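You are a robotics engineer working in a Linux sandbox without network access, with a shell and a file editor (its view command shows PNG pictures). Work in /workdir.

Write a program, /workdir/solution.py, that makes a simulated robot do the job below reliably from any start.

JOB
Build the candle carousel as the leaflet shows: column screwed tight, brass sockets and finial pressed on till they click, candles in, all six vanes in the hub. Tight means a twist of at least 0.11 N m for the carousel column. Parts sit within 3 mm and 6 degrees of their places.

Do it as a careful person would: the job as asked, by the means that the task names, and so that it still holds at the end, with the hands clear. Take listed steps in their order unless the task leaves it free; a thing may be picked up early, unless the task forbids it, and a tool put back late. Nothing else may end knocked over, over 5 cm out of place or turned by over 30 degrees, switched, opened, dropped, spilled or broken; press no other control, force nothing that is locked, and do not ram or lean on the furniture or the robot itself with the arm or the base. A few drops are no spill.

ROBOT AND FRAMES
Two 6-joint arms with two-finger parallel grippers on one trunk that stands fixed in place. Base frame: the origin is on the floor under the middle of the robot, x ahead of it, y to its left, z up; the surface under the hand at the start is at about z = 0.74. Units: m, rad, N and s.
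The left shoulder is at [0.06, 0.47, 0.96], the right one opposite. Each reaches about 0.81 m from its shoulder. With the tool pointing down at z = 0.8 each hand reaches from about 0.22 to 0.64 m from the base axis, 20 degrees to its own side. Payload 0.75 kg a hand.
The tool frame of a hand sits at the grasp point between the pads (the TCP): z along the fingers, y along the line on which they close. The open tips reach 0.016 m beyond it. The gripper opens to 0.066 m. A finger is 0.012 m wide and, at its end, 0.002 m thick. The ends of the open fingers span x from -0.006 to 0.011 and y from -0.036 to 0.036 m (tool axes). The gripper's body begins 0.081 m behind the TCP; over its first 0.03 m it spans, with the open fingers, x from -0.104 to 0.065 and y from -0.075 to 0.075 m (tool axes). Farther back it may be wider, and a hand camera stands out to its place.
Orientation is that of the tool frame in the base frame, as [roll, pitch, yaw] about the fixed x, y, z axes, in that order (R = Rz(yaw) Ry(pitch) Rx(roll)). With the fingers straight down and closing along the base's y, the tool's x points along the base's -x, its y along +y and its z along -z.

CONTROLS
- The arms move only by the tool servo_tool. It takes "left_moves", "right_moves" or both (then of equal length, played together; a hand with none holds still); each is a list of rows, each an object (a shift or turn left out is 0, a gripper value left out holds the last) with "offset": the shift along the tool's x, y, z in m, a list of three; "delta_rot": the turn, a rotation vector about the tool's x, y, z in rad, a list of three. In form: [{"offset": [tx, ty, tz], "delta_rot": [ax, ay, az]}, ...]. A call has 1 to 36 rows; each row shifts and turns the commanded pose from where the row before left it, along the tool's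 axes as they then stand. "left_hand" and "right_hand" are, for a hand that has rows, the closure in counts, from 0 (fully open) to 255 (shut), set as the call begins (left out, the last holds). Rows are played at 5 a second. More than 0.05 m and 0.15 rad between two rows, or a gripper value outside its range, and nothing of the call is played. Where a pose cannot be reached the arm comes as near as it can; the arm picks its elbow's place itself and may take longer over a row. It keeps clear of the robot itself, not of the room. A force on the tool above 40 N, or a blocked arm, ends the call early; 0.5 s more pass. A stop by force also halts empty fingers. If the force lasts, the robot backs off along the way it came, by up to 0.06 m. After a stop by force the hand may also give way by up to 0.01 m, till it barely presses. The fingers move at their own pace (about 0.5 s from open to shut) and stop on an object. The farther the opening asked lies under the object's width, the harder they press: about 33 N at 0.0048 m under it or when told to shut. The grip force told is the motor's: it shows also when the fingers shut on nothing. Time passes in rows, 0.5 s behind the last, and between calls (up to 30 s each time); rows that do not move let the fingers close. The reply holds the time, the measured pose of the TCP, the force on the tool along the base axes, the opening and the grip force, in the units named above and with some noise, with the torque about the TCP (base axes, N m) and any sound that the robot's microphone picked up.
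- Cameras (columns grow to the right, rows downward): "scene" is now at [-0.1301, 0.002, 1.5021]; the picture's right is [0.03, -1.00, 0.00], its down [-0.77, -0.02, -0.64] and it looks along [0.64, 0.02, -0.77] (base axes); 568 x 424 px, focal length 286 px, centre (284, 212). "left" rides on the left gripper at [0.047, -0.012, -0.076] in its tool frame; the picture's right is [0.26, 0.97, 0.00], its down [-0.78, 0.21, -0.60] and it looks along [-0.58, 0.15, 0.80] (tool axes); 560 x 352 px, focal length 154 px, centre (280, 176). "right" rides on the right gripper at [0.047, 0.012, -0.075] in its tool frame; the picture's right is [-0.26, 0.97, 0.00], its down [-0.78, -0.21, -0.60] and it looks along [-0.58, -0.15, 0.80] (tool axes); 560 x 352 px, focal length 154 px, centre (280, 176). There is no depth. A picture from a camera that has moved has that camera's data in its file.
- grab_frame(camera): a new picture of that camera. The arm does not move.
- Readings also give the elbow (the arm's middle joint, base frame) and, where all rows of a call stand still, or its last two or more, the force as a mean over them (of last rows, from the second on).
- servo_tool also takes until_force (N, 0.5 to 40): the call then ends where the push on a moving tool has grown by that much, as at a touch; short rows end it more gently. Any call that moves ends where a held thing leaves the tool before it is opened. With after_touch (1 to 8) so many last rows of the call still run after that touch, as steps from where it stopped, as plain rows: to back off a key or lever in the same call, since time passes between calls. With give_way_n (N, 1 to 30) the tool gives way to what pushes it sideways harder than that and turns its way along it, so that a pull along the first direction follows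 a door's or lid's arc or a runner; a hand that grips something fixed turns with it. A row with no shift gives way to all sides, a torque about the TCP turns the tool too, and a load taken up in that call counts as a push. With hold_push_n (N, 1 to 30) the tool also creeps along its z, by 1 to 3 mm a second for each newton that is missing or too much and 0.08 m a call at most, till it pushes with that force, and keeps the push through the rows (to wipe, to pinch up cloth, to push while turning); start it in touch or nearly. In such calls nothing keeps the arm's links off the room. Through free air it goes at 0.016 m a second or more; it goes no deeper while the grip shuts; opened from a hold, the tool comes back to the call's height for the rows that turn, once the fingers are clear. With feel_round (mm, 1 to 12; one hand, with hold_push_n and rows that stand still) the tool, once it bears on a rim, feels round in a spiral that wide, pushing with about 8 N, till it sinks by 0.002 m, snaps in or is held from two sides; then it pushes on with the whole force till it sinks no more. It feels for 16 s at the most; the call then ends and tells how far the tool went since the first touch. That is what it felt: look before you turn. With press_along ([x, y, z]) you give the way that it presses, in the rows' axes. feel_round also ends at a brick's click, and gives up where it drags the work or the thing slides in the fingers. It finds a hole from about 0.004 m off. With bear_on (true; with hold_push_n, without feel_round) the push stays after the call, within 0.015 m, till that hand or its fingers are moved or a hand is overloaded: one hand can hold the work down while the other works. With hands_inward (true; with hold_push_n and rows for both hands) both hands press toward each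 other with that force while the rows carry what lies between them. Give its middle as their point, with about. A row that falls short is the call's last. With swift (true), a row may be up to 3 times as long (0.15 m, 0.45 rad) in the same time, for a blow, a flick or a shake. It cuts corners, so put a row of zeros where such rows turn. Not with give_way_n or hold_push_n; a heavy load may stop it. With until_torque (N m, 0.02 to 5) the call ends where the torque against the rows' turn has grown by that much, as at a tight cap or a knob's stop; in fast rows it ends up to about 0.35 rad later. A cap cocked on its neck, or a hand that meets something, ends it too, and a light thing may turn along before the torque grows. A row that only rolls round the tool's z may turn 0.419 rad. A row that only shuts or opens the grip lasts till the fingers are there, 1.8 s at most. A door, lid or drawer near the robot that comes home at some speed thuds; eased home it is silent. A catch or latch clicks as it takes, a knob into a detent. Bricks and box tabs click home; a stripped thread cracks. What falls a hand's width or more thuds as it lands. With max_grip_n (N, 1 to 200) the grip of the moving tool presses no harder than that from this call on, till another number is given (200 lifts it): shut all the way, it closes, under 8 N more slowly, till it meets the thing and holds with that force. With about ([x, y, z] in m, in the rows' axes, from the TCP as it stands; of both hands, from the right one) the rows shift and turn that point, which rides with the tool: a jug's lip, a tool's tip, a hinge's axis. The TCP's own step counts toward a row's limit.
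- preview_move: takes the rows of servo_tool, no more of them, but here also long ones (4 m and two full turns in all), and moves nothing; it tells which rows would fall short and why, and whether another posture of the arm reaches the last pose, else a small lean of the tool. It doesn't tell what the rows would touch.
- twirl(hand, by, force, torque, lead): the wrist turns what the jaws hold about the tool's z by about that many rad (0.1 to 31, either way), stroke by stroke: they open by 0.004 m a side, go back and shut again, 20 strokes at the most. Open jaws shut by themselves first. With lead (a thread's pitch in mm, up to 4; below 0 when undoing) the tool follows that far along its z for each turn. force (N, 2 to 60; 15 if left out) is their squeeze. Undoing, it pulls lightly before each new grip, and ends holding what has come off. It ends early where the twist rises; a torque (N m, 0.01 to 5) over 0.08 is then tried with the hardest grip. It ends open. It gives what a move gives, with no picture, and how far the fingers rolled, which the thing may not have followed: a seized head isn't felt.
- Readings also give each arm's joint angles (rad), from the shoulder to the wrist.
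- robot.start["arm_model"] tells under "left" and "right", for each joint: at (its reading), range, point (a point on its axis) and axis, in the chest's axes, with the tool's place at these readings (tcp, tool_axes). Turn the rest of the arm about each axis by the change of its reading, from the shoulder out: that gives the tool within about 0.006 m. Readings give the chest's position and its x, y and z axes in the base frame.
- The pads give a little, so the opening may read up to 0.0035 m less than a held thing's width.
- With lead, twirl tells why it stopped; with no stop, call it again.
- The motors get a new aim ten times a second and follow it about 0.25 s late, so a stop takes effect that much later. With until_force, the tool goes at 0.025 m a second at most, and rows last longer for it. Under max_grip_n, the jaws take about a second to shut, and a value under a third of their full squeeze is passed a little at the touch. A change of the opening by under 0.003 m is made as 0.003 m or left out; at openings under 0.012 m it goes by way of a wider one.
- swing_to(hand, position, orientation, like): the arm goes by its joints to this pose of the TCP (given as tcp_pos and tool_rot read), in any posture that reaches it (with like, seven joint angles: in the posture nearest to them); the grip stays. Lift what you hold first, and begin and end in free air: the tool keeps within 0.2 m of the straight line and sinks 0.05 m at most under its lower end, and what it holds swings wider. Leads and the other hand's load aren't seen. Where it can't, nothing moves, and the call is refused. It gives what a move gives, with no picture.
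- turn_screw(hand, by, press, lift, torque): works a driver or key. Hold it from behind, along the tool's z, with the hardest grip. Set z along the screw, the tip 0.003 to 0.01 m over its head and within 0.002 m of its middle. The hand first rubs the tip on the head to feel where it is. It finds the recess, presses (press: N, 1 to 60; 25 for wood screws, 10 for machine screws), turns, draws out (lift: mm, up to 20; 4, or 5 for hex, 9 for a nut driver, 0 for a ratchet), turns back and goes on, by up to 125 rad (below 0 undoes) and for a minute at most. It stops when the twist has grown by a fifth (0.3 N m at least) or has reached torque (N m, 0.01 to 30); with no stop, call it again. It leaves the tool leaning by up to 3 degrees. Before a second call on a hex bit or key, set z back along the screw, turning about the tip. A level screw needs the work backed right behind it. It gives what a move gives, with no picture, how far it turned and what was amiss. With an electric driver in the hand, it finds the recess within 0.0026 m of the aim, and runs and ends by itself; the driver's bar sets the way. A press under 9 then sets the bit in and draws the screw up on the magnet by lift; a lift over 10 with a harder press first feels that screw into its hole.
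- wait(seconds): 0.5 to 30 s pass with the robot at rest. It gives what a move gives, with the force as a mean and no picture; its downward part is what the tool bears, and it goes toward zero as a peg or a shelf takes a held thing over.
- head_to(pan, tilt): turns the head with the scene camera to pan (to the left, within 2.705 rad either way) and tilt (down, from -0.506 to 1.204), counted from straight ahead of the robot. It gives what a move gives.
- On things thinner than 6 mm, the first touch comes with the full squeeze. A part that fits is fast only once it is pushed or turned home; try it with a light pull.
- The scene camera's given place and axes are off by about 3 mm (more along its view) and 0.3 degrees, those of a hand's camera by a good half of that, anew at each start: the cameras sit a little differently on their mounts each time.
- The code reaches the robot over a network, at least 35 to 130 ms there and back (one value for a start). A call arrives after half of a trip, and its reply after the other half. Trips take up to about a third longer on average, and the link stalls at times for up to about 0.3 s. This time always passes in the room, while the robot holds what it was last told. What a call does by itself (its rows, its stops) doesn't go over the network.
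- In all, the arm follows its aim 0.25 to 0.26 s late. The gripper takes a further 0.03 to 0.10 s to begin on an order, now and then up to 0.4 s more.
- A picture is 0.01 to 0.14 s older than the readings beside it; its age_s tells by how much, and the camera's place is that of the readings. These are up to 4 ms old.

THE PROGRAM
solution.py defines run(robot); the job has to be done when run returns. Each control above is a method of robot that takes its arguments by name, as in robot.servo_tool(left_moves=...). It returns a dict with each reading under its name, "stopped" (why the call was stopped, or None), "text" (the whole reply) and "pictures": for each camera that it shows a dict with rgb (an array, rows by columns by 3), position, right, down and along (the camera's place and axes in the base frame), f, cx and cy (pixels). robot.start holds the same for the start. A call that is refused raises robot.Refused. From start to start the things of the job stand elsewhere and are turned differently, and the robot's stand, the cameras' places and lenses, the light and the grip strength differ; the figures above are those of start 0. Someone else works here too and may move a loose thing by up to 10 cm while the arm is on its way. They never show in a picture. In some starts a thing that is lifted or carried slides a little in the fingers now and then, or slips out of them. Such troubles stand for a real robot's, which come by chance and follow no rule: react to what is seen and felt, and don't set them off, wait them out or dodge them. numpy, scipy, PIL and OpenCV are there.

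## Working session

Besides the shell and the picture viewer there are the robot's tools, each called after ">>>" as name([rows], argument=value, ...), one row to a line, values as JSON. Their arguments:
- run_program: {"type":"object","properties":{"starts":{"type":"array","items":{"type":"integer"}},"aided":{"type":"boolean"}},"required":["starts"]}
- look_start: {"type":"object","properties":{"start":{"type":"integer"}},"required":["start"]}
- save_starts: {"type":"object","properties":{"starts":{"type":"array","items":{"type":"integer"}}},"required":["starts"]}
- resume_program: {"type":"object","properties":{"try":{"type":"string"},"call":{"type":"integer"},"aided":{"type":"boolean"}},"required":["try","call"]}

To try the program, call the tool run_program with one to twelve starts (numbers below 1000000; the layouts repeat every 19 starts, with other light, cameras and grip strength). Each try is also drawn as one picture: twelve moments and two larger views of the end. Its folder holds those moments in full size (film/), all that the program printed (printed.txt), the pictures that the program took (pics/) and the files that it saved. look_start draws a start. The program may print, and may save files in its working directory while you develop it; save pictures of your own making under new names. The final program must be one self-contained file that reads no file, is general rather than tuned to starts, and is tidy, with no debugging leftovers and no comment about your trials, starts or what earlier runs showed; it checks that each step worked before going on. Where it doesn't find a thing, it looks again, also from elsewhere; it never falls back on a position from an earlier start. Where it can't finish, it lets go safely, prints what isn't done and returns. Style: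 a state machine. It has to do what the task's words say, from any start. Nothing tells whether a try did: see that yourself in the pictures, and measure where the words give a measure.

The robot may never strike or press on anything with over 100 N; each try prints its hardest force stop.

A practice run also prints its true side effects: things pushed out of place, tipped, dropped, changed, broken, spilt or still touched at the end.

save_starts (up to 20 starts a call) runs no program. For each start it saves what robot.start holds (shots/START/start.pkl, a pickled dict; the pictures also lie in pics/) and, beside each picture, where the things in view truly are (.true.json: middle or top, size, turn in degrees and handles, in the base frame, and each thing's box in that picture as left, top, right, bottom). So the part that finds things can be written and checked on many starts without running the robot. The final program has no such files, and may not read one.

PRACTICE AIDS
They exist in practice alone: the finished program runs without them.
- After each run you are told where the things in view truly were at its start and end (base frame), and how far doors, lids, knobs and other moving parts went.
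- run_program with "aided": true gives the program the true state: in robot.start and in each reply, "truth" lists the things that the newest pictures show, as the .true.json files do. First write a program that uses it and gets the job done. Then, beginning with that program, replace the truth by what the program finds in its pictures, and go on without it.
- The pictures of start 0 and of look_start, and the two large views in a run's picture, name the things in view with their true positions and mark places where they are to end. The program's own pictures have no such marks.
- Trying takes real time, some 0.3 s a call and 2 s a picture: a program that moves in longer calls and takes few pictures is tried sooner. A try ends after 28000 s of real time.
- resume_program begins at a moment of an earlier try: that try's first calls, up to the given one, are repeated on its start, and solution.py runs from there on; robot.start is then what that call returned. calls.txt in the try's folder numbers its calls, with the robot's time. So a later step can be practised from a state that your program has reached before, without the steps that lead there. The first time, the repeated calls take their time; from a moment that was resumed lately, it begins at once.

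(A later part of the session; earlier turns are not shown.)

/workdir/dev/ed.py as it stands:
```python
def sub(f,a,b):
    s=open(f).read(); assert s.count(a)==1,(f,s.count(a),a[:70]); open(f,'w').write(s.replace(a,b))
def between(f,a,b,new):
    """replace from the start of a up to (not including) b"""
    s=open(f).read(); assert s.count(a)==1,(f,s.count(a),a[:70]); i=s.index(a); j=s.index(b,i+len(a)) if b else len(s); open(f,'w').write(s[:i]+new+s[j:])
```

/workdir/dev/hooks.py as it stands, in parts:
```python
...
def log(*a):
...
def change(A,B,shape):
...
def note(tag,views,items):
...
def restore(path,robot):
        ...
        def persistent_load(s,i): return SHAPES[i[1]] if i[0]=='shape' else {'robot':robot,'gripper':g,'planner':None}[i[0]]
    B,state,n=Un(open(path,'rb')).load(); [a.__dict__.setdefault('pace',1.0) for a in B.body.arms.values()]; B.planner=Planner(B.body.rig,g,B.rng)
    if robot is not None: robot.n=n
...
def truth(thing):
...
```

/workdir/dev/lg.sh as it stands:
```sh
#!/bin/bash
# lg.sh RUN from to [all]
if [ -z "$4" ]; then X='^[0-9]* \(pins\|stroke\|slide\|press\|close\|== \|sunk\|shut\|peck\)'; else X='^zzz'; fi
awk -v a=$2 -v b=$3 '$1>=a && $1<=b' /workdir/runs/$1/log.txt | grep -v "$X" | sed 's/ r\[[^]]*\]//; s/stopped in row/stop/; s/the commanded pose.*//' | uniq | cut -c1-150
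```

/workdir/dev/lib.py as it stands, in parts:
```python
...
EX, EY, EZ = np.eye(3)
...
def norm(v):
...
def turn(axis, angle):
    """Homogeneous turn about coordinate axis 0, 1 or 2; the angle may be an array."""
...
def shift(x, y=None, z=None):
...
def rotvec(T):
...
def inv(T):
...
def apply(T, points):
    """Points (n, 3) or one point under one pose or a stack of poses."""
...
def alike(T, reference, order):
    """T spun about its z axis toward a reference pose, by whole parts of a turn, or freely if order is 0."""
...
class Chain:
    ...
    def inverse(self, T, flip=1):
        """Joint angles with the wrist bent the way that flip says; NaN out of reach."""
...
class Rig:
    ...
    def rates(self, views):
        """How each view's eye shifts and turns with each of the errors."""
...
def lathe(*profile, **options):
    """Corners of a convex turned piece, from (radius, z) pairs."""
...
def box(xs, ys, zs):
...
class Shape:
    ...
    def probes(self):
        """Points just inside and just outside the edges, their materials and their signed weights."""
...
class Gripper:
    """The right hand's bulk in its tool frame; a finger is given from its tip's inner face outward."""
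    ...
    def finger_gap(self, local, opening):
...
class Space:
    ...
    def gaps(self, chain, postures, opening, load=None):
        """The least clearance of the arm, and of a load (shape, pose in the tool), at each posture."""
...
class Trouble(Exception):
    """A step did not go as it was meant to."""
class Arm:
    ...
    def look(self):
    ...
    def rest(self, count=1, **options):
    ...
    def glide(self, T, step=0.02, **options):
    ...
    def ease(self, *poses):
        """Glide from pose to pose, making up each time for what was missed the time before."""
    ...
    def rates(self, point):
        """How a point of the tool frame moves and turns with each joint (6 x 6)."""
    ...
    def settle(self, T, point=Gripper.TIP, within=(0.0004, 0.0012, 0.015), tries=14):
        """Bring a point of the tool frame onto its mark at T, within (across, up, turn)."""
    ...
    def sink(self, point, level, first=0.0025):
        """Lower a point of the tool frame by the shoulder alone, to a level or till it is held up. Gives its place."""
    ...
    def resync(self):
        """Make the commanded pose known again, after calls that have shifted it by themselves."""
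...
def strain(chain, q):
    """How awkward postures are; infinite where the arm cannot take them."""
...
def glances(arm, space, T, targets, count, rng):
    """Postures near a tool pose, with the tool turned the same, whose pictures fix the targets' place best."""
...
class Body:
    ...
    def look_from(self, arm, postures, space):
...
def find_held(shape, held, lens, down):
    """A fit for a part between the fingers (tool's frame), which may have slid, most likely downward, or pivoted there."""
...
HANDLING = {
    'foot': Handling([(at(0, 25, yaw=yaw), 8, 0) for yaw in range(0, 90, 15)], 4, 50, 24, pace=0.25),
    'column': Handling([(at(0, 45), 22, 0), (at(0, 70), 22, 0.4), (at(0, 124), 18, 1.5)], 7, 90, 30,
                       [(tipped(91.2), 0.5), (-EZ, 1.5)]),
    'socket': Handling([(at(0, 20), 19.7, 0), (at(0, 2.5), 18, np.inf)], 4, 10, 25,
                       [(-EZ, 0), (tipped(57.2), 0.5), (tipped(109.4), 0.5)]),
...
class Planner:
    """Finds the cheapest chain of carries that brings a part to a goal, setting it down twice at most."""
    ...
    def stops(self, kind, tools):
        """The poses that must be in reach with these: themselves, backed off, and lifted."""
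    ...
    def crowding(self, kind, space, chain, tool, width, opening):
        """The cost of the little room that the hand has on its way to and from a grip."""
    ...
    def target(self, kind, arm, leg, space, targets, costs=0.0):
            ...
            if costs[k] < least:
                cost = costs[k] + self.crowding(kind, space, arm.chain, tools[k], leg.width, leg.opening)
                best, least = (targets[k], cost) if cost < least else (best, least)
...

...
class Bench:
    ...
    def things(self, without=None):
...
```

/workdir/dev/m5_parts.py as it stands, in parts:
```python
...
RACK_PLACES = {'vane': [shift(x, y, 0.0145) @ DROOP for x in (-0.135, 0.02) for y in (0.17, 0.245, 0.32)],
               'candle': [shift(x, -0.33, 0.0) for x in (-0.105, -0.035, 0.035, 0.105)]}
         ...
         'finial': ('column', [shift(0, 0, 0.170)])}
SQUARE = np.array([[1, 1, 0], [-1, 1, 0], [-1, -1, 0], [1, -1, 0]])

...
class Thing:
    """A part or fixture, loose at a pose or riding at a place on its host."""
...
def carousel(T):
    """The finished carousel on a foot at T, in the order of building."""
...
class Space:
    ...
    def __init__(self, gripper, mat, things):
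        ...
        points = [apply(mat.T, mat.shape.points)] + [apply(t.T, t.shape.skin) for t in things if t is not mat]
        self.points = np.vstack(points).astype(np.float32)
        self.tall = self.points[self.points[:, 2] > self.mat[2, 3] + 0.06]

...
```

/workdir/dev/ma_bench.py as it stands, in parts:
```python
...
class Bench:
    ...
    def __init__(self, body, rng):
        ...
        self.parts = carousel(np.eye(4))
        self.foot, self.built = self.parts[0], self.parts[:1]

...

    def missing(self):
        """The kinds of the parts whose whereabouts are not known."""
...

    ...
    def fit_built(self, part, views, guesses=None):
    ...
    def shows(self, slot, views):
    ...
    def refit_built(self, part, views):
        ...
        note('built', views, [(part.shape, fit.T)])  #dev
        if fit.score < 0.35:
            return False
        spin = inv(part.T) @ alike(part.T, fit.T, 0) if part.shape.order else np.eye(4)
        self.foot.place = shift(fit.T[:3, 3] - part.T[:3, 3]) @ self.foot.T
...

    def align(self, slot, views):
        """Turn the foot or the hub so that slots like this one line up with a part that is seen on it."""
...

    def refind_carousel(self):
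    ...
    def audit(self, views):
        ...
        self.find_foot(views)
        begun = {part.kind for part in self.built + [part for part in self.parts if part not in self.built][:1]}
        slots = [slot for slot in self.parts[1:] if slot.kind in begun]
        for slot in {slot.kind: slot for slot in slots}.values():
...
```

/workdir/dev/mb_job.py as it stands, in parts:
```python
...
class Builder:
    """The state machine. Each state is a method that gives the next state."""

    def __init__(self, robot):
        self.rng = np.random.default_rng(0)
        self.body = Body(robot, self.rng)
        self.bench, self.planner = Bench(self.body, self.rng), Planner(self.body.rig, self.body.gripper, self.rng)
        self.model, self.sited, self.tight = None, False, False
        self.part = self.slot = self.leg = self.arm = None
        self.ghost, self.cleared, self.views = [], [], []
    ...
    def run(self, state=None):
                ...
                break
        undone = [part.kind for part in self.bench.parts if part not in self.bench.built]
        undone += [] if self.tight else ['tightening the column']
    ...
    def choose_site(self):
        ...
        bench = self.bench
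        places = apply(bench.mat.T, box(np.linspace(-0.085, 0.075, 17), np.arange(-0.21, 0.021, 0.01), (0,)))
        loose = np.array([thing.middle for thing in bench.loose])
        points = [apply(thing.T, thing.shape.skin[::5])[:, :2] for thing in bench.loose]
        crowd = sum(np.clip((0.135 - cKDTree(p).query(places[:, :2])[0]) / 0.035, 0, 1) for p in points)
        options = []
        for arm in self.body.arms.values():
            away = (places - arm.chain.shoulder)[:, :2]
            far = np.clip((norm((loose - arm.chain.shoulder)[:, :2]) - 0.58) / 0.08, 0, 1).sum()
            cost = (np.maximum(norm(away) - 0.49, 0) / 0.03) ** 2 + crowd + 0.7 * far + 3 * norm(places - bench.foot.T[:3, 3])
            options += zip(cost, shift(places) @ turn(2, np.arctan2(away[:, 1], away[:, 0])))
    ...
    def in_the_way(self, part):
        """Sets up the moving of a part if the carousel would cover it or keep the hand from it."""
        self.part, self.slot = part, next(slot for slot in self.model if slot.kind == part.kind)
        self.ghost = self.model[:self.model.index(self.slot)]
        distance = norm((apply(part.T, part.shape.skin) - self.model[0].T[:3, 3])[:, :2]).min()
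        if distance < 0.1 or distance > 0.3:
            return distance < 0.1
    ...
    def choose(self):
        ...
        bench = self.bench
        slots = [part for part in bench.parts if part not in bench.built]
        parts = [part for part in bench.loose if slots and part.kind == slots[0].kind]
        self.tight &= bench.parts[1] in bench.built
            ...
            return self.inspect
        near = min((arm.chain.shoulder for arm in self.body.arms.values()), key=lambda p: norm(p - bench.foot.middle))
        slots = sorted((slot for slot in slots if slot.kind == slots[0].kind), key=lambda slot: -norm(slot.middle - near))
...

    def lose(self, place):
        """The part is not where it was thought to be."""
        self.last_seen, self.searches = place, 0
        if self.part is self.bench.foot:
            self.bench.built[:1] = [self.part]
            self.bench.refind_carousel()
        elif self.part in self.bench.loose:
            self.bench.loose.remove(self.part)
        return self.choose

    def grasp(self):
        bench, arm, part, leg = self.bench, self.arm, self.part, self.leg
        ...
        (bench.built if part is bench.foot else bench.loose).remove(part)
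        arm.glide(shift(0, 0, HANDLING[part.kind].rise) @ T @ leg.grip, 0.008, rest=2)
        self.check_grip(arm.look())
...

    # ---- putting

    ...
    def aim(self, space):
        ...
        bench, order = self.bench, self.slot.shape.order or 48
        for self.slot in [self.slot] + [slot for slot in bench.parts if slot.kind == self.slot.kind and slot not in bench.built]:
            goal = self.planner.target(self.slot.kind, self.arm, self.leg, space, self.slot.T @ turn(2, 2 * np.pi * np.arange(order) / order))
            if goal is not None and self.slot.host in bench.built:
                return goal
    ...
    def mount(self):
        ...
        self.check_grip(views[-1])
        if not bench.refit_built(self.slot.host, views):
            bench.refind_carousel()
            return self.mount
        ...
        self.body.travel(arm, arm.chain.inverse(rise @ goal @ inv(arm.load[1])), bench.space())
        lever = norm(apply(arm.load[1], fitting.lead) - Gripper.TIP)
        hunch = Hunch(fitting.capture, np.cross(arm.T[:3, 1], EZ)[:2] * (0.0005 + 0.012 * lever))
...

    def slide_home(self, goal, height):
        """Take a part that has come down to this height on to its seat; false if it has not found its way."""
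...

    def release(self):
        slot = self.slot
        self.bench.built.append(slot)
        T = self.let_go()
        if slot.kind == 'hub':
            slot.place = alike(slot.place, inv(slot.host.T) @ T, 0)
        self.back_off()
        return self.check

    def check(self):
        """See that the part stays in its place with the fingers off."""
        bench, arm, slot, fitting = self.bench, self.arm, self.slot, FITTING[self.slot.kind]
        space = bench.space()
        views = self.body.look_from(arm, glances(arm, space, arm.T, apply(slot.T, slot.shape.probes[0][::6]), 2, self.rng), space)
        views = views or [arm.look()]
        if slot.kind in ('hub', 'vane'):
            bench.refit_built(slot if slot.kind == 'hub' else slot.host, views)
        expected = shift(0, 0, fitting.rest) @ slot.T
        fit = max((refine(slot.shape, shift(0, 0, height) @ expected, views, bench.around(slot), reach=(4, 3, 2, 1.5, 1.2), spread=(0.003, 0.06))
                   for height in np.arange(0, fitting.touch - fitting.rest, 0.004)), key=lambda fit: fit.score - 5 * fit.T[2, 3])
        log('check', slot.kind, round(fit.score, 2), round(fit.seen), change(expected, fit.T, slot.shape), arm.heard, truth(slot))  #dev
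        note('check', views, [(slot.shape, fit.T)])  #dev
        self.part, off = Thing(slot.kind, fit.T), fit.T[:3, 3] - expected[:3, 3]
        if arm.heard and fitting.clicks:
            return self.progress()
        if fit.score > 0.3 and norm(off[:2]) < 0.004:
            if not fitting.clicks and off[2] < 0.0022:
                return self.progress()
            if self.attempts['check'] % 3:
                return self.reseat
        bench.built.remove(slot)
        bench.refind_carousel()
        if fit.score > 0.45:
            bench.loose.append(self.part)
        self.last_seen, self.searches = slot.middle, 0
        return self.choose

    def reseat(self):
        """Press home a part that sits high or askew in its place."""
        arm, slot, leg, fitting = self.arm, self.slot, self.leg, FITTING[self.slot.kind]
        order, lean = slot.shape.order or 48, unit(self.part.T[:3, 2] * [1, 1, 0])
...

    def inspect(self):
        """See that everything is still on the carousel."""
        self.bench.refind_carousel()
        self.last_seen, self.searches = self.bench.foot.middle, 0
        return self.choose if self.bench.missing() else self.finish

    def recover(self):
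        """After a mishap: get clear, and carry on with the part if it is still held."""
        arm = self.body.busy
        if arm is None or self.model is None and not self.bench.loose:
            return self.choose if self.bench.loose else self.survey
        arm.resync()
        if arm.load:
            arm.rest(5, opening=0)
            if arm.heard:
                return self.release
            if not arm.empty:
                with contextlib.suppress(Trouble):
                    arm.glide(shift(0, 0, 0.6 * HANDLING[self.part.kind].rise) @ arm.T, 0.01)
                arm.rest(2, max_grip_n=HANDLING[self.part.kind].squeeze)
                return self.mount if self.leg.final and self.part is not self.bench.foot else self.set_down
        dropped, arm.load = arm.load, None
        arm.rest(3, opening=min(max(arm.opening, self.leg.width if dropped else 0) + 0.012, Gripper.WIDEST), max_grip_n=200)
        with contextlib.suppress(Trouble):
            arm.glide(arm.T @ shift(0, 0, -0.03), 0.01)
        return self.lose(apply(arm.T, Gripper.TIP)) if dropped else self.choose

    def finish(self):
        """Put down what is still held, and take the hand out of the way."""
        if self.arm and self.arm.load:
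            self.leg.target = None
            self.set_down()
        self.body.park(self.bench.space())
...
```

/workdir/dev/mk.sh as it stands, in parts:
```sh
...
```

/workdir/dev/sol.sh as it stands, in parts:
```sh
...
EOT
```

```bash
cd /workdir/dev; python3 - <<'E'
from ed import *
f='ma_bench.py'
sub(f,"""        begun = {part.kind for part in self.built + [part for part in self.parts if part not in self.built][:1]}
        slots = [slot for slot in self.parts[1:] if slot.kind in begun]""","""        self.begun |= {part.kind for part in self.built + self.free_slots()[:1]}
        slots = [slot for slot in self.parts[1:] if slot.kind in self.begun]""")
sub(f,"self.foot, self.built = self.parts[0], self.parts[:1]","self.foot, self.built, self.begun = self.parts[0], self.parts[:1], set()")
sub(f,"    def missing(self):","""    def free_slots(self):
        return [part for part in self.parts if part not in self.built]

    def missing(self):""")
sub('hooks.py',"B.planner=Planner(B.body.rig,g,B.rng)","B.planner=Planner(B.body.rig,g,B.rng); B.bench.__dict__.setdefault('begun',set()); B.__dict__.setdefault('doubt',False)")
f='m5_parts.py'
sub(f,"SQUARE = ","VANE_SWEEP = lathe(*itertools.product((0.092, 0.107, 0.122), (0.01, 0.032)), count=160)\nSQUARE = ")
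sub(f,"""        self.points = np.vstack(points)""","""        points += [apply(hub.T, VANE_SWEEP) for hub in {t.host for t in things if t.kind == 'vane' and t.host}]
        self.points = np.vstack(points)""")
f='mb_job.py'
sub(f,"self.model, self.sited, self.tight = None, False, False","self.model, self.sited, self.tight, self.doubt = None, False, False, False")
sub(f,"self.part = self.slot = self.leg = self.arm = None","self.part = self.slot = self.leg = self.arm = self.stand = None")
sub(f,"undone = [part.kind for part in self.bench.parts if part not in self.bench.built]","undone = [part.kind for part in self.bench.free_slots()]")
between(f,"        places = apply(bench.mat.T, box(","        options = []",'''        places = apply(bench.mat.T, box(np.linspace(-0.085, 0.075, 17), np.arange(-0.21, 0.021, 0.01), (0,)))

        def distances(thing):
            return cKDTree(apply(thing.T, thing.shape.skin)[:, :2]).query(places[:, :2])[0]

        places = places[np.min([distances(thing) for thing in bench.fixtures], 0) > 0.1]
        loose = np.array([thing.middle for thing in bench.loose])
        crowd = sum(np.clip(((0.18 if thing.kind == 'vane' else 0.135) - distances(thing)) / 0.035, 0, 1) for thing in bench.loose)
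''')
between(f,"        self.part, self.slot = part, next(slot","        if distance < 0.1 or",'''        centre = self.model[0].T[:3, 3]
        rank = sum(norm(other.middle - centre) < norm(part.middle - centre) for other in self.bench.loose if other.kind == part.kind)
        self.part, self.slot = part, [slot for slot in self.model if slot.kind == part.kind][rank]
        self.ghost = self.model[:self.model.index(self.slot)]
        distance = norm((apply(part.T, part.shape.skin) - centre)[:, :2]).min()
''')
between(f,"        slots = [part for part in bench.parts if part not in bench.built]\n        parts","        near = min(",'''        slots = bench.free_slots()
        parts = [part for part in bench.loose if slots and part.kind == slots[0].kind]
        self.tight &= bench.parts[1] in bench.built
        if self.doubt or self.tight and not slots:
            return self.inspect
        if bench.missing() and (self.searches < 3 or not parts):
            return self.seek
        if not self.sited:
            return self.clear_site if self.model else self.choose_site
        if not self.tight and bench.parts[1] in bench.built:
            return self.screw
''')
between(f,"    def lose(","    def grasp(",'''    def lose(self, place):
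        """The part is not where it was thought to be."""
        self.last_seen, self.searches = place, 0
        if self.part is self.bench.foot:
            self.bench.built[:1], self.doubt = [self.part], True
        elif self.part in self.bench.loose:
            self.bench.loose.remove(self.part)
        return self.choose

''')
between(f,"        arm.glide(shift(0, 0, HANDLING[part.kind].rise) @ T @ leg.grip","    # ---- putting",'''        for height in (0.005, 0.011, 0.017, 0.024) if part.kind in RACK_PLACES else ():
            arm.settle(shift(0, 0, height) @ T @ inv(held), held[:3, 3], (0.0015, 0.0025, 0.04), tries=2)
        arm.glide(shift(0, 0, HANDLING[part.kind].rise) @ T @ leg.grip, 0.008, rest=2)
        self.check_grip(arm.look())
        return self.mount if leg.final and part is not bench.foot else self.set_down

    def check_grip(self, view, least=0.0):
        """Follow any sliding of the held part between the fingers, beyond a least distance. Gives its turn."""
        arm, (shape, held) = self.arm, self.arm.load
        if arm.empty:
            raise Trouble(f'the {self.part.kind} has left the fingers')
        lens = copy.copy(view)
        lens.T, lens.hiders = arm.seat, []
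        fit = find_held(shape, held, lens, -arm.T[2, :3])
        log('held', round(fit.score, 2), round(fit.seen), change(held, fit.T, shape), 'w', mm(arm.opening), truth(Thing(self.part.kind, arm.T @ fit.T)))  #dev
        note('held', [lens], [(shape, fit.T), (shape, held)])  #dev
        if fit.score > 0.35 and norm(apply(fit.T, shape.corners) - apply(held, shape.corners)).max() > least:
            arm.load = shape, fit.T
        return norm(rotvec(arm.load[1] @ inv(held)))

''')
sub(f,"[slot for slot in bench.parts if slot.kind == self.slot.kind and slot not in bench.built]:\n","[slot for slot in bench.parts if slot.kind == self.slot.kind]:\n            if self.slot in bench.built or self.slot.host not in bench.built:\n                continue\n")
sub(f,"if goal is not None and self.slot.host in bench.built:","if goal is not None:")
sub(f,"        if not bench.refit_built(self.slot.host, views):\n","        if not bench.refit_built(self.slot.host, views) or bench.shows(self.slot, views):\n")
between(f,"        lever = norm(apply(arm.load[1], fitting.lead)","    def slide_home(",'''        if self.feel_for(goal):
            return self.release
        arm.glide(shift(0, 0, rise[2, 3] - fitting.touch - self.HOVER) @ arm.T, 0.01)
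        return self.mount

    def feel_for(self, goal):
        """Lower the held part at one likely spot after another till it goes in; false if it has not."""
        arm, slot, fitting = self.arm, self.slot, FITTING[self.slot.kind]
        lever = norm(apply(arm.load[1], fitting.lead) - Gripper.TIP)
        hunch = Hunch(fitting.capture, np.cross(arm.T[:3, 1], EZ)[:2] * (0.0005 + 0.012 * lever))
        arm.ease(shift(0, 0, fitting.touch + 0.008) @ goal @ inv(arm.load[1]))
        for _ in range(5):
            tool, point, aim = goal @ inv(arm.load[1]), apply(arm.load[1], fitting.lead), np.r_[hunch.best(), fitting.touch]
            mark, way = apply(goal, fitting.lead), arm.rates(point)[:3, 1]
            arm.settle(shift(aim + self.HOVER * way / way[2]) @ tool, point)
            reached = arm.sink(point, mark[2] + fitting.touch - 0.0045, self.HOVER + 0.0025) - mark
            log('peck', mm(aim[:2]), mm(reached), 'tool', mm(reached * [1, 1, 0] @ tool[:3, :3]))  #dev
            if (self.press_home if slot.kind == 'socket' else self.slide_home)(shift(*reached[:2], 0) @ goal, reached[2]):
                return True
            hunch.rule_out(reached[:2])
            arm.glide(shift(*reached[:2], fitting.touch + 0.006) @ goal @ inv(arm.load[1]), 0.006, rest=2)
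            view = arm.look()
            if self.check_grip(view, 0.0012) > 0.07:
                break
            if slot.kind == 'vane':
                self.bench.follow_spin(slot.host, view)
                goal = slot.T
        return False

''')
sub(f,'''    """The state machine. Each state is a method that gives the next state."""
''','''    """The state machine. Each state is a method that gives the next state."""

    HOVER = 0.004
''')
between(f,"    def release(self):","        expected = shift(0, 0, fitting.rest)",'''    def release(self):
        slot, foot = self.slot, self.bench.foot
        self.bench.built.append(slot)
        T = self.let_go()
        if slot.kind == 'hub':
            slot.place = alike(slot.place, inv(slot.host.T) @ T, 0)
        if self.arm.heard:
            foot.place = shift(*(T[:2, 3] - slot.T[:2, 3]), 0) @ foot.T
        self.back_off()
        self.stand = self.arm.T
        return self.check

    def check(self):
        """See that the part stays in its place with the fingers off."""
        bench, arm, slot, fitting = self.bench, self.arm, self.slot, FITTING[self.slot.kind]
        space = bench.space()
        views = self.body.look_from(arm, glances(arm, space, self.stand, apply(slot.T, slot.shape.probes[0][::6]), 2, self.rng), space)
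        views = views or [arm.look()]
        if slot.kind != 'column':
            bench.refit_built(slot if slot.kind == 'hub' else slot.host, views)
''')
between(f,"        if arm.heard and fitting.clicks:","    def reseat(",'''        if arm.heard and fitting.clicks:
            return self.progress()
        if fit.score > 0.3 and norm(off[:2]) < 0.004:
            if off[2] < 0.0022 and (self.attempts['reseat'] > 1 or not fitting.clicks):
                return self.progress()
            if self.attempts['check'] % 3:
                return self.reseat
            bench.built.remove(slot)
            bench.loose.append(self.part)
            return self.choose
        count = len(bench.built)
        bench.refind_carousel()
        if len(bench.built) < count:
            return self.lose(slot.middle)
        return self.check if slot in bench.built and self.attempts['check'] % 3 else self.progress()

''')
between(f,"    def inspect(self):","    def finish(self):",'''    def inspect(self):
        """See that everything is still on the carousel."""
        self.doubt, count = False, len(self.bench.built)
        self.bench.refind_carousel()
        if len(self.bench.built) < count:
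            self.last_seen, self.searches = self.bench.foot.middle, 0
        return self.finish if self.tight and not self.bench.free_slots() else self.choose

    def recover(self):
        """After a mishap: get clear, and carry on with the part if it is still held."""
        arm, self.doubt = self.body.busy, self.sited
        if arm is None or self.model is None and not self.bench.loose:
            return self.choose if self.bench.loose else self.survey
        arm.resync()
        if arm.load:
            arm.rest(5, opening=0)
            final = self.leg.final and self.part is not self.bench.foot
            arrived = final and norm(apply(arm.T, arm.load[1][:3, 3]) - self.slot.T[:3, 3]) < FITTING[self.slot.kind].touch + 0.008
            if arrived and (arm.heard or arm.empty):
                return self.release
            if not arm.empty:
                with contextlib.suppress(Trouble):
                    arm.glide(shift(0, 0, 0.6 * HANDLING[self.part.kind].rise) @ arm.T, 0.01)
                arm.rest(2, max_grip_n=HANDLING[self.part.kind].squeeze)
                return self.mount if final else self.set_down
        dropped, arm.load = arm.load, None
        arm.rest(3, opening=min(max(arm.opening, self.leg.width if dropped else 0) + 0.012, Gripper.WIDEST), max_grip_n=200)
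        with contextlib.suppress(Trouble):
            arm.glide(arm.T @ shift(0, 0, -0.03), 0.01)
        return self.lose(apply(arm.T, Gripper.TIP)) if dropped else self.choose

''')
sub('ma_bench.py',"    def align(self",'''    def follow_spin(self, hub, view):
        """Bring the hub's turn up to date from one close picture."""
        fit = self.fit_built(hub, [view], hub.T @ turn(2, [0, -0.1, 0.1]))
        log('spin', round(fit.score, 2), round(fit.seen), change(hub.T, fit.T, hub.shape), truth(Thing('hub', fit.T)))  #dev
        if fit.score > 0.4 and fit.seen > 20:
            hub.place = hub.place @ inv(hub.T) @ alike(hub.T, fit.T, 0)

    def align(self''')
E
./mk.sh; python3 -c "import lib"; grep -n "check_grip\|built finial\|built column" mb_job.py | head; grep -h "built column" ../runs/036_start28/log.txt; ls ../runs/036_start31/s | tail -22 | tr '\n' ' '
```

```text
233:        self.check_grip(arm.look())
236:    def check_grip(self, view, least=0.0):
273:        self.check_grip(arm.look())
310:        self.check_grip(views[-1])
340:            if self.check_grip(view, 0.0012) > 0.07:
327 built column 0.55 169 d[0.7 -0.2 0.1] r[0.  0.1 -0. ] TRUE d[-1.7 4.1 1.8] tilt 0/0
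1179 built column 0.53 49 d[0.1 0.1 0.4] r[0. 0.1 0. ] TRUE d[-1.7 4.1 1.5] tilt 0/0
0785_choose.pkl 0818_choose.pkl 0836_mount.pkl 0872_choose.pkl 0898_choose.pkl 0922_choose.pkl 0945_choose.pkl 0968_choose.pkl 0992_choose.pkl 1016_choose.pkl 1039_choose.pkl 1062_choose.pkl 1085_choose.pkl 1112_choose.pkl 1135_choose.pkl 1158_choose.pkl 1182_choose.pkl 1205_choose.pkl 1228_choose.pkl 1255_choose.pkl 1281_choose.pkl 1306_choose.pkl 
```

```bash
cd /workdir/dev; python3 - <<'E'
from ed import *
f='mb_job.py'
sub(f,"        if slot.kind != 'column':\n            bench.refit_built","        if slot.kind not in ('column', 'finial'):\n            bench.refit_built")
sub(f,"""        for height in (0.005, 0.011, 0.017, 0.024) if part.kind in RACK_PLACES else ():
            arm.settle(shift(0, 0, height) @ T @ inv(held), held[:3, 3], (0.0015, 0.0025, 0.04), tries=2)
""","""        if part.kind in RACK_PLACES:
            for drawn in shift(0, 0, np.array([0.005, 0.011, 0.018])) @ arm.T:
                arm.settle(drawn, held[:3, 3], (0.0015, 0.0025, 0.04), tries=2)
""")
sub('ma_bench.py',"        if fit.score < 0.35:\n            return False\n        spin","        if fit.score < 0.35 or fit.seen < 15:\n            return False\n        spin")
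E
./lg.sh 036_start31 830 925 | grep plan; ./sol.sh 036_start31/s/0898_choose.pkl 4
```

```text
872 plan vane NONE
872 plan vane ROUGH left 1.8 @[-50.7 143.4] open 33.4 lean 4.6 y [0.06 -0.98 -0.17]
880 plan vane ROUGH left -0.1 @[-46.5 145. ] open 30.9 lean 1.8 y [0.01 -0.97 -0.23]
898 plan vane NONE
898 plan vane ROUGH left 2.0 @[-33.7 61.2] open 27.7 lean 1.8 y [0.05 -0.98 -0.2 ]
904 plan vane ROUGH left 0.0 @[-31.8 62.6] open 27.4 lean 1.4 y [-0.02 -0.98 -0.18]
922 plan vane NONE
922 plan vane ROUGH left 2.1 @[-49.3 158.7] open 33.4 lean 0.8 y [0.03 0.98 0.18]
```

>>> resume_program(try="036_start31", call=898, aided=true)

```text
start 31: the program ran to its end; ended at 1797 s after 287 calls; force stops 0; side effects: none; picture: runs/037_start31/film.png
truly, at the start (base frame, m): carousel foot middle [0.553, 0.03, 0.766], turned -90.0 degrees; chime candle middle [0.393, -0.3, 0.79], turned -90.0 degrees; chime candle middle [0.463, -0.3, 0.79], turned -90.0 degrees; chime candle middle [0.533, -0.3, 0.79], turned -90.0 degrees; chime candle middle [0.603, -0.3, 0.79], turned -90.0 degrees; fan hub middle [0.477, -0.386, 0.75], turned -151.0 degrees; fan vane middle [0.32, 0.337, 0.747], turned 87.0 degrees; fan vane middle [0.342, 0.057, 0.753], turned -67.0 degrees; fan vane middle [0.323, 0.194, 0.751], turned 67.0 degrees; fan vane middle [0.568, 0.35, 0.764], turned 0.0 degrees; fan vane middle [0.568, 0.275, 0.764], turned 0.0 degrees; fan vane middle [0.568, 0.2, 0.764], turned 0.0 degrees; carousel column middle [0.646, -0.098, 0.764], turned 142.0 degrees; candle socket middle [0.308, -0.178, 0.753], turned 88.0 degrees; candle socket middle [0.463, -0.15, 0.763], turned 47.0 degrees; candle socket middle [0.373, -0.125, 0.763],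 turned 177.0 degrees
truly, at the end (base frame, m): carousel foot middle [0.455, -0.157, 0.766], turned 145.0 degrees; chime candle middle [0.393, -0.3, 0.79], turned -90.0 degrees; chime candle middle [0.463, -0.3, 0.79], turned -90.0 degrees; chime candle middle [0.533, -0.299, 0.79], turned -90.0 degrees; fan hub middle [0.455, -0.157, 0.919], turned -34.0 degrees; fan vane middle [0.396, -0.186, 0.928], turned -154.0 degrees; fan vane middle [0.515, -0.128, 0.928], turned 26.0 degrees; fan vane middle [0.51, -0.194, 0.928], turned -34.0 degrees; fan vane middle [0.451, -0.223, 0.928], turned -94.0 degrees; fan vane middle [0.4, -0.12, 0.928], turned 146.0 degrees; fan vane middle [0.46, -0.091, 0.928], turned 86.0 degrees; carousel column middle [0.455, -0.157, 0.86], turned 11.0 degrees; candle socket middle [0.308, -0.178, 0.753], turned 88.0 degrees; candle socket middle [0.413, -0.024, 0.763], turned -179.0 degrees; candle socket middle [0.355, -0.391, 0.753], turned -6.0 degrees; brass finial middle [0.455, -0.157, 0.955], turned 167.0 degrees
The carousel is built.
calls 1185 2237s cpu 44s
```

```bash
cd /workdir/dev; python3 st.py 037; ./lg.sh 037_start31 890 1200 | cut -c1-135 | grep -v audit | head -70; uptime; ps aux --sort=-%cpu | head -5 | cut -c1-150
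```

```text
037_start31 1184 ....va1 .fi1 RESEAT fi0 inspect@1172 finish@1184
898 plan vane 17.1 w8.0 L42@[-69 96]t168(0.6) L45@[-79 95]t105(1.1) L15@[-79 95]t105(0.6) L45@[-29 32]t49(2.0) R49@[-29 32]t49(2.1) R3(
904 refit vane [(1.13), (1.36)] d[4.1 2.4 -0.3]
904 plan vane 17.2 w8.0 L52@[-65 99]t168(-0.0) L36@[-75 224]t105(0.8) L23@[-75 224]t105(0.9) L41@[-28 78]t49(1.7) R51@[-28 78]t49(2.2) 
920 held 0.75 92 d[-0.9 -0. -0.1] w 6.8 TRUE d[2.5 -1.4 1.6] tilt 169/170 yaw -48/-47
922 held 0.58 93 d[0.2 0. 0.1] w 6.8 TRUE d[5.5 -0.1 1. ] tilt 106/106 yaw 81/81
927 down [2.4 -0.5 0.1]
930 plan vane 9.3 w8.0 L9@[-71 223]t105(0.4) L52@[-41 37]t49(1.4) R51@[-41 37]t49(2.3) R13(1.0)
936 refit vane [(0.65), (1.45)] d[1.6 0.2 -2.7]
936 plan vane 9.3 w11.5 L6@[-69 223]t86(0.4) L45@[7 55]t49(1.9) R49@[7 55]t49(2.1) R3(1.0)
948 held 0.58 58 d[0.1 0. -0.7] w 10.8 TRUE d[5.1 -0.6 -0.1] tilt 85/86 yaw 77/78
950 held 0.7 57 d[0. 0.1 0.1] w 10.8 TRUE d[4.2 -0.8 1.3] tilt 49/49 yaw 123/123
953 down [-0.2 2.4 -2.3]
956 plan vane 3.1 w9.8 R49@[7 57]t49(2.1) R3(1.0)
965 refit vane [(0.8), (1.34)] d[2.4 2.5 -1. ]
965 plan vane 7.4 w9.8 L32@[10 60]t33(1.2) L28@[-128 -39]t30(1.0) R28@[-128 -39]t30(0.9) R7(0.3)
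974 refit vane [(1.49)] d[-0.5 0.1 -0.9]
974 plan vane 6.1 w9.8 L32@[9 60]t33(0.2) L28@[-36 27]t30(1.0) R30@[-36 27]t30(1.0) R3(1.0)
988 held 0.62 52 d[-0.  0.1 0. ] w 8.8 TRUE d[4. -0.5 0.3] tilt 33/33 yaw 126/126
990 held 0.67 52 d[-0.1 0.  0.3] w 8.8 TRUE d[3.8 0.3 0.7] tilt 30/30 yaw 126/126
993 down [-3.5 -1.5 -0.3]
996 plan vane 1.9 w9.8 R30@[-39 25]t30(0.9) R3(1.0)
1004 refit vane [(1.56)] d[-0.1 -0.8 0.1]
1004 plan vane 1.1 w9.8 R34@[-39 24]t34(0.1) R3(1.0)
1022 held 0.72 41 d[-0.1 0.  0.4] w 8.8 TRUE d[3.4 -0.4 -0.1] tilt 33/33 yaw 126/127
1024 held 0.72 41 d[0. -0.  0.1] w 8.8 TRUE d[3.6 0.3 0. ] tilt 33/32 yaw 125/126
1029 down [1. -2.2 -0.1]
1032 plan vane 2.2 w9.8 R34@[-22  4]t34(1.2) R3(0.3)
1038 refit vane [(1.39)] d[-0.8 -0.4 0.6]
1038 plan vane 1.2 w9.8 R34@[-23  4]t34(0.2) R3(0.3)
1052 held 0.76 45 d[-0.1 -0.  0.6] w 8.8 TRUE d[3.1 0.2 0.7] tilt 34/34 yaw 125/125
1058 held 0.64 45 d[0.2 0. 0.5] w 8.8 TRUE d[1.7 -0.5 0.7] tilt 3/2 yaw -154/-154
1058 built hub 0.65 164 d[0.6 -0. -0.1] TRUE d[1.1 -1.  1.2] tilt 2/0 yaw -35/86
1079 built hub 0.64 56 d[0. -0.4 0. ] TRUE d[2. -0.6 1.1] tilt 0/0 yaw -34/86
1079 check vane 0.69 172 d[-0.3 0.2 0.9] TRUE d[1.2 -0.4 1.1] tilt 2/3 yaw -154/-154
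1079 plan finial 5.6 w15.2 R30@[-129 -78]t0(0.7) R30@[-127 -30]t0(0.6) R0@[-127 -30]t0(0.6) R0(0.4)
1085 refit finial [(1.57), (1.6)] d[-0.2 0.3 1.4]
1085 plan finial 4.9 w15.2 R27@[-129 -78]t3(-0.2) R30@[-132 -27]t0(0.6) R0@[-132 -27]t0(0.6) R0(0.4)
1096 held 0.7 35 d[0.4 0. 0.4] w 15.0 
1098 held 0.69 31 d[0.1 0. -0.1] w 14.7 
1103 down [-2.5 -3.1 1.5]
1106 plan finial 0.6 w15.2 R0@[-134 -30]t0(0.2) R0(0.4)
1112 refit finial [(1.52), (1.52)] d[0.3 0.2 0.7]
1112 plan finial -0.3 w15.2 R0@[-134 -30]t0(-0.7) R0(0.4)
1122 held 0.68 33 d[1.1 -0. -0.1] w 14.7 
1128 held 0.71 34 d[0.2 0. 0.1] w 14.7 
1128 built column 0.59 60 d[-0.7 -0.2 0.2] TRUE d[1.7 -0.4 1.8] tilt 0/0
1155 check finial 0.66 112 d[-0.8 -0.4 3. ] 
1160 reseat 7.5 0.9945808269903682 
1163   [1163 servo_tool t=1755.9] heard: snap
1172 check finial 0.7 107 d[-1.2 -0.1 2.3] snap 
1184 mat 0.51 820 d[-0.5 0.4 0. ]
1184 built hub 0.6 213 d[0.4 -0.4 -0.2] TRUE d[1.6 -0.4 1.2] tilt 0/0 yaw -34/87
1184 align vane 0.72 499 -0.3
 00:04:39 up  2:49,  0 users,  load average: 0.02, 0.03, 0.03
USER       PID %CPU %MEM    VSZ   RSS TTY      STAT START   TIME COMMAND
root         1  0.5  0.3  65340 13328 ?        S<Ll Jan03   0:57 /process_api --firecracker-init --addr 0.0.0.0:2024 --max-ws-buffer-size 32768 --bloc
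root       407  0.3  0.0      0     0 ?        I    Jan03   0:40 [kdamond.0]
643       1944  0.0  0.0   7668  1144 ?        Sl   Jan03   0:02 line_io_tools/binary_backend --uid 1000 --gid 1000 --startup-timeout 60 --env {"AWS_C
```

```bash
cd /workdir/dev; grep "==" ../runs/037_start31/log.txt | awk 'NR%4==1' | tr '\n' ';' | cut -c1-600; echo; ./lg.sh 037_start31 1058 1079 all | cut -c1-110 | grep -v "==\|held\|built"; ./lg.sh 037_start31 1129 1190 all | cut -c1-120 | grep -v "=="; python3 - <<'E'
from ds import *
B,st=restore('/workdir/runs/037_start31/s/1022_mount.pkl',None); a=B.arm; t=B.slot.T@inv(a.load[1]); q=a.chain.inverse(B.planner.stops('vane',t)); print(q,strain(a.chain,q),B.planner.crowding('vane',B.bench.space(),a.chain,t,B.leg.width,B.leg.opening))
E
```

```text
898 == choose vane 1683s;930 == choose vane 1758s;956 == choose vane 1810s;988 == set_down vane 1869s;1022 == mount vane 1937s;1038 == grasp vane 1966s;1079 == choose vane 2032s;1106 == choose finial 2075s;1148 == release finial 2158s;1172 == choose finial 2208s;

1058 audit vane False 0.08 174 d[-0.5 0.1 0. ] TRUE d[6.4 65.9 2.2] tilt 2/3 yaw 145/-154
1068 peck [0. 0.] [-1.2 -0.9 6.7] tool [-1.4 0.3 -0.1]
1072 sunk -0.8 [-3.12 -2.02 2.23]
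1079 check vane 0.69 172 d[-0.3 0.2 0.9] TRUE d[1.2 -0.4 1.1] tilt 2/3 yaw -154/-154
1079 plan finial 5.6 w15.2 R30@[-129 -78]t0(0.7) R30@[-127 -30]t0(0.6) R0@[-127 -30]t0(0.6) R0(0.4)
1146 peck [0. 0.] [-0.9 -0.9 4. ] tool [1.3 -0.2 -0. ]
1148 sunk 3.9 [-1.9 -1.33 2.83]
1155 check finial 0.66 112 d[-0.8 -0.4 3. ] 
1160 reseat 7.5 0.9945808269903682 
1161 press 5 [0.1 -0.6 -0.3] [-0.09 0.14 2.44] 7.7 0.5 
1162 press 10 [0.1 -1.3 -1.3] [-0.13 -0.94 8.61] 8.6 0.8 
1163   [1163 servo_tool t=1755.9] heard: snap
1163 press 15 [0.4 -1.3 -3.8] [4.98 2.36 15.31] 9.9 0.8 snap
1164 press 20 [0.5 -1.4 -5. ] [3.69 1.76 18.54] 10.8 0.9 snap
1165 press 24 [0.2 -1.4 -6.4] [1.65 -0.36 21.32] 11.9 0.9 snap
1172 check finial 0.7 107 d[-1.2 -0.1 2.3] snap 
1184 mat 0.51 820 d[-0.5 0.4 0. ]
1184 built hub 0.6 213 d[0.4 -0.4 -0.2] TRUE d[1.6 -0.4 1.2] tilt 0/0 yaw -34/87
1184 align vane 0.72 499 -0.3
1184 audit finial True 0.53 358 d[-0. -0.1 1.7] 
1184 audit vane True 0.66 488 d[0.3 -0.1 1.6] TRUE d[2.6 -1.  1.3] tilt 2/3 yaw 26/27
1184 audit vane True 0.72 497 d[0.4 0. 1.2] TRUE d[1.5 -1.1 1.3] tilt 2/3 yaw -34/-33
1184 audit vane True 0.66 482 d[-0.2 -0.2 1.2] TRUE d[1.5 -0.5 1.3] tilt 2/3 yaw -94/-93
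1184 audit vane True 0.66 437 d[-0.6 -0.1 1.6] TRUE d[1.6 0.2 1.3] tilt 2/3 yaw -154/-153
1184 audit vane True 0.63 416 d[-0.1 0.4 1.5] TRUE d[1.8 0.3 1.3] tilt 2/3 yaw 146/147
1184 audit vane True 0.59 481 d[0.2 0.6 1.5] TRUE d[2.7 -0.3 1.3] tilt 2/3 yaw 86/87
[[ 0.6963  0.3827  1.4318 -0.017   1.2647 -2.8885]
 [ 0.6977  0.3482  1.3499 -0.0166  1.3811 -2.8891]
 [ 0.6963  0.355   1.3224 -0.0164  1.4017 -2.8908]] [0.1669 0.1669 0.1671] inf
```

```bash
cd /workdir/dev; python3 - <<'E'
from ds import *
B,st=restore('/workdir/runs/037_start31/s/1022_mount.pkl',None); a=B.arm; t=B.slot.T@inv(a.load[1]); g=B.body.gripper
print(mm(B.leg.opening),mm(apply(inv(B.slot.host.T)@t,Gripper.TIP)))
for th in B.bench.things():
    L=apply(inv(t)@th.T,th.shape.skin); L[:,1]*=a.chain.side; d=np.minimum(g.finger_gap(L,B.leg.opening),g.body(L))+.035*np.minimum(L[:,2],0); d[L[:,2]<-.26]=1
    if d.min()<.015: print(th.kind,mm(d.min()),mm(L[d.argmin()]))
sp=B.bench.space()
print(mm(list(sp.gaps(a.chain,a.chain.inverse(t@shift(0,0,np.linspace(0,-.04,4))),B.leg.opening))),mm(list(sp.gaps(a.chain,a.chain.inverse(t@shift(0,0,np.linspace(0,-.04,4))),B.leg.width))))
print(B.aim(sp))
E
```

```text
23.8 [-14.6  25.3  20.1]
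hub 0.0 [ 8.3 13.8 16.5]
vane 4.9 [ 15.1 -21.9   6. ]
vane 5.2 [15.6 20.   6.4]
[ 0.   9.9 19.4 30. ] [ 2.  12.7 20.6 30. ]
None
```

```bash
cd /workdir/dev; python3 - <<'E'
from ed import *
sub('m9_plan.py',"self.crowding(kind, space, arm.chain, tools[k], leg.width, leg.opening)","self.crowding(kind, space, arm.chain, shift(0, 0, 0.002) @ tools[k], leg.width, leg.opening)")
E
cat > build.sh <<'E'
#!/bin/bash
# builds the self-contained program as /workdir/dev/final.py
cd /workdir/dev; ./mk.sh; grep -v '#dev$' lib.py > final.py; python3 -c "import final" && python3 -m pyflakes final.py 2>/dev/null; wc final.py; grep -nE "\b(log|note|checkpoint|truth|mm|deg)\(" final.py | grep -v "self.note\|def note"
E
chmod +x build.sh; ./build.sh; ./sol.sh - 10
```

```text
  2434  15310 128706 final.py
1214:        r, g, b = (np.log(rgb + 10) - 0.3 * np.log(280 - rgb)).transpose(2, 0, 1)
```

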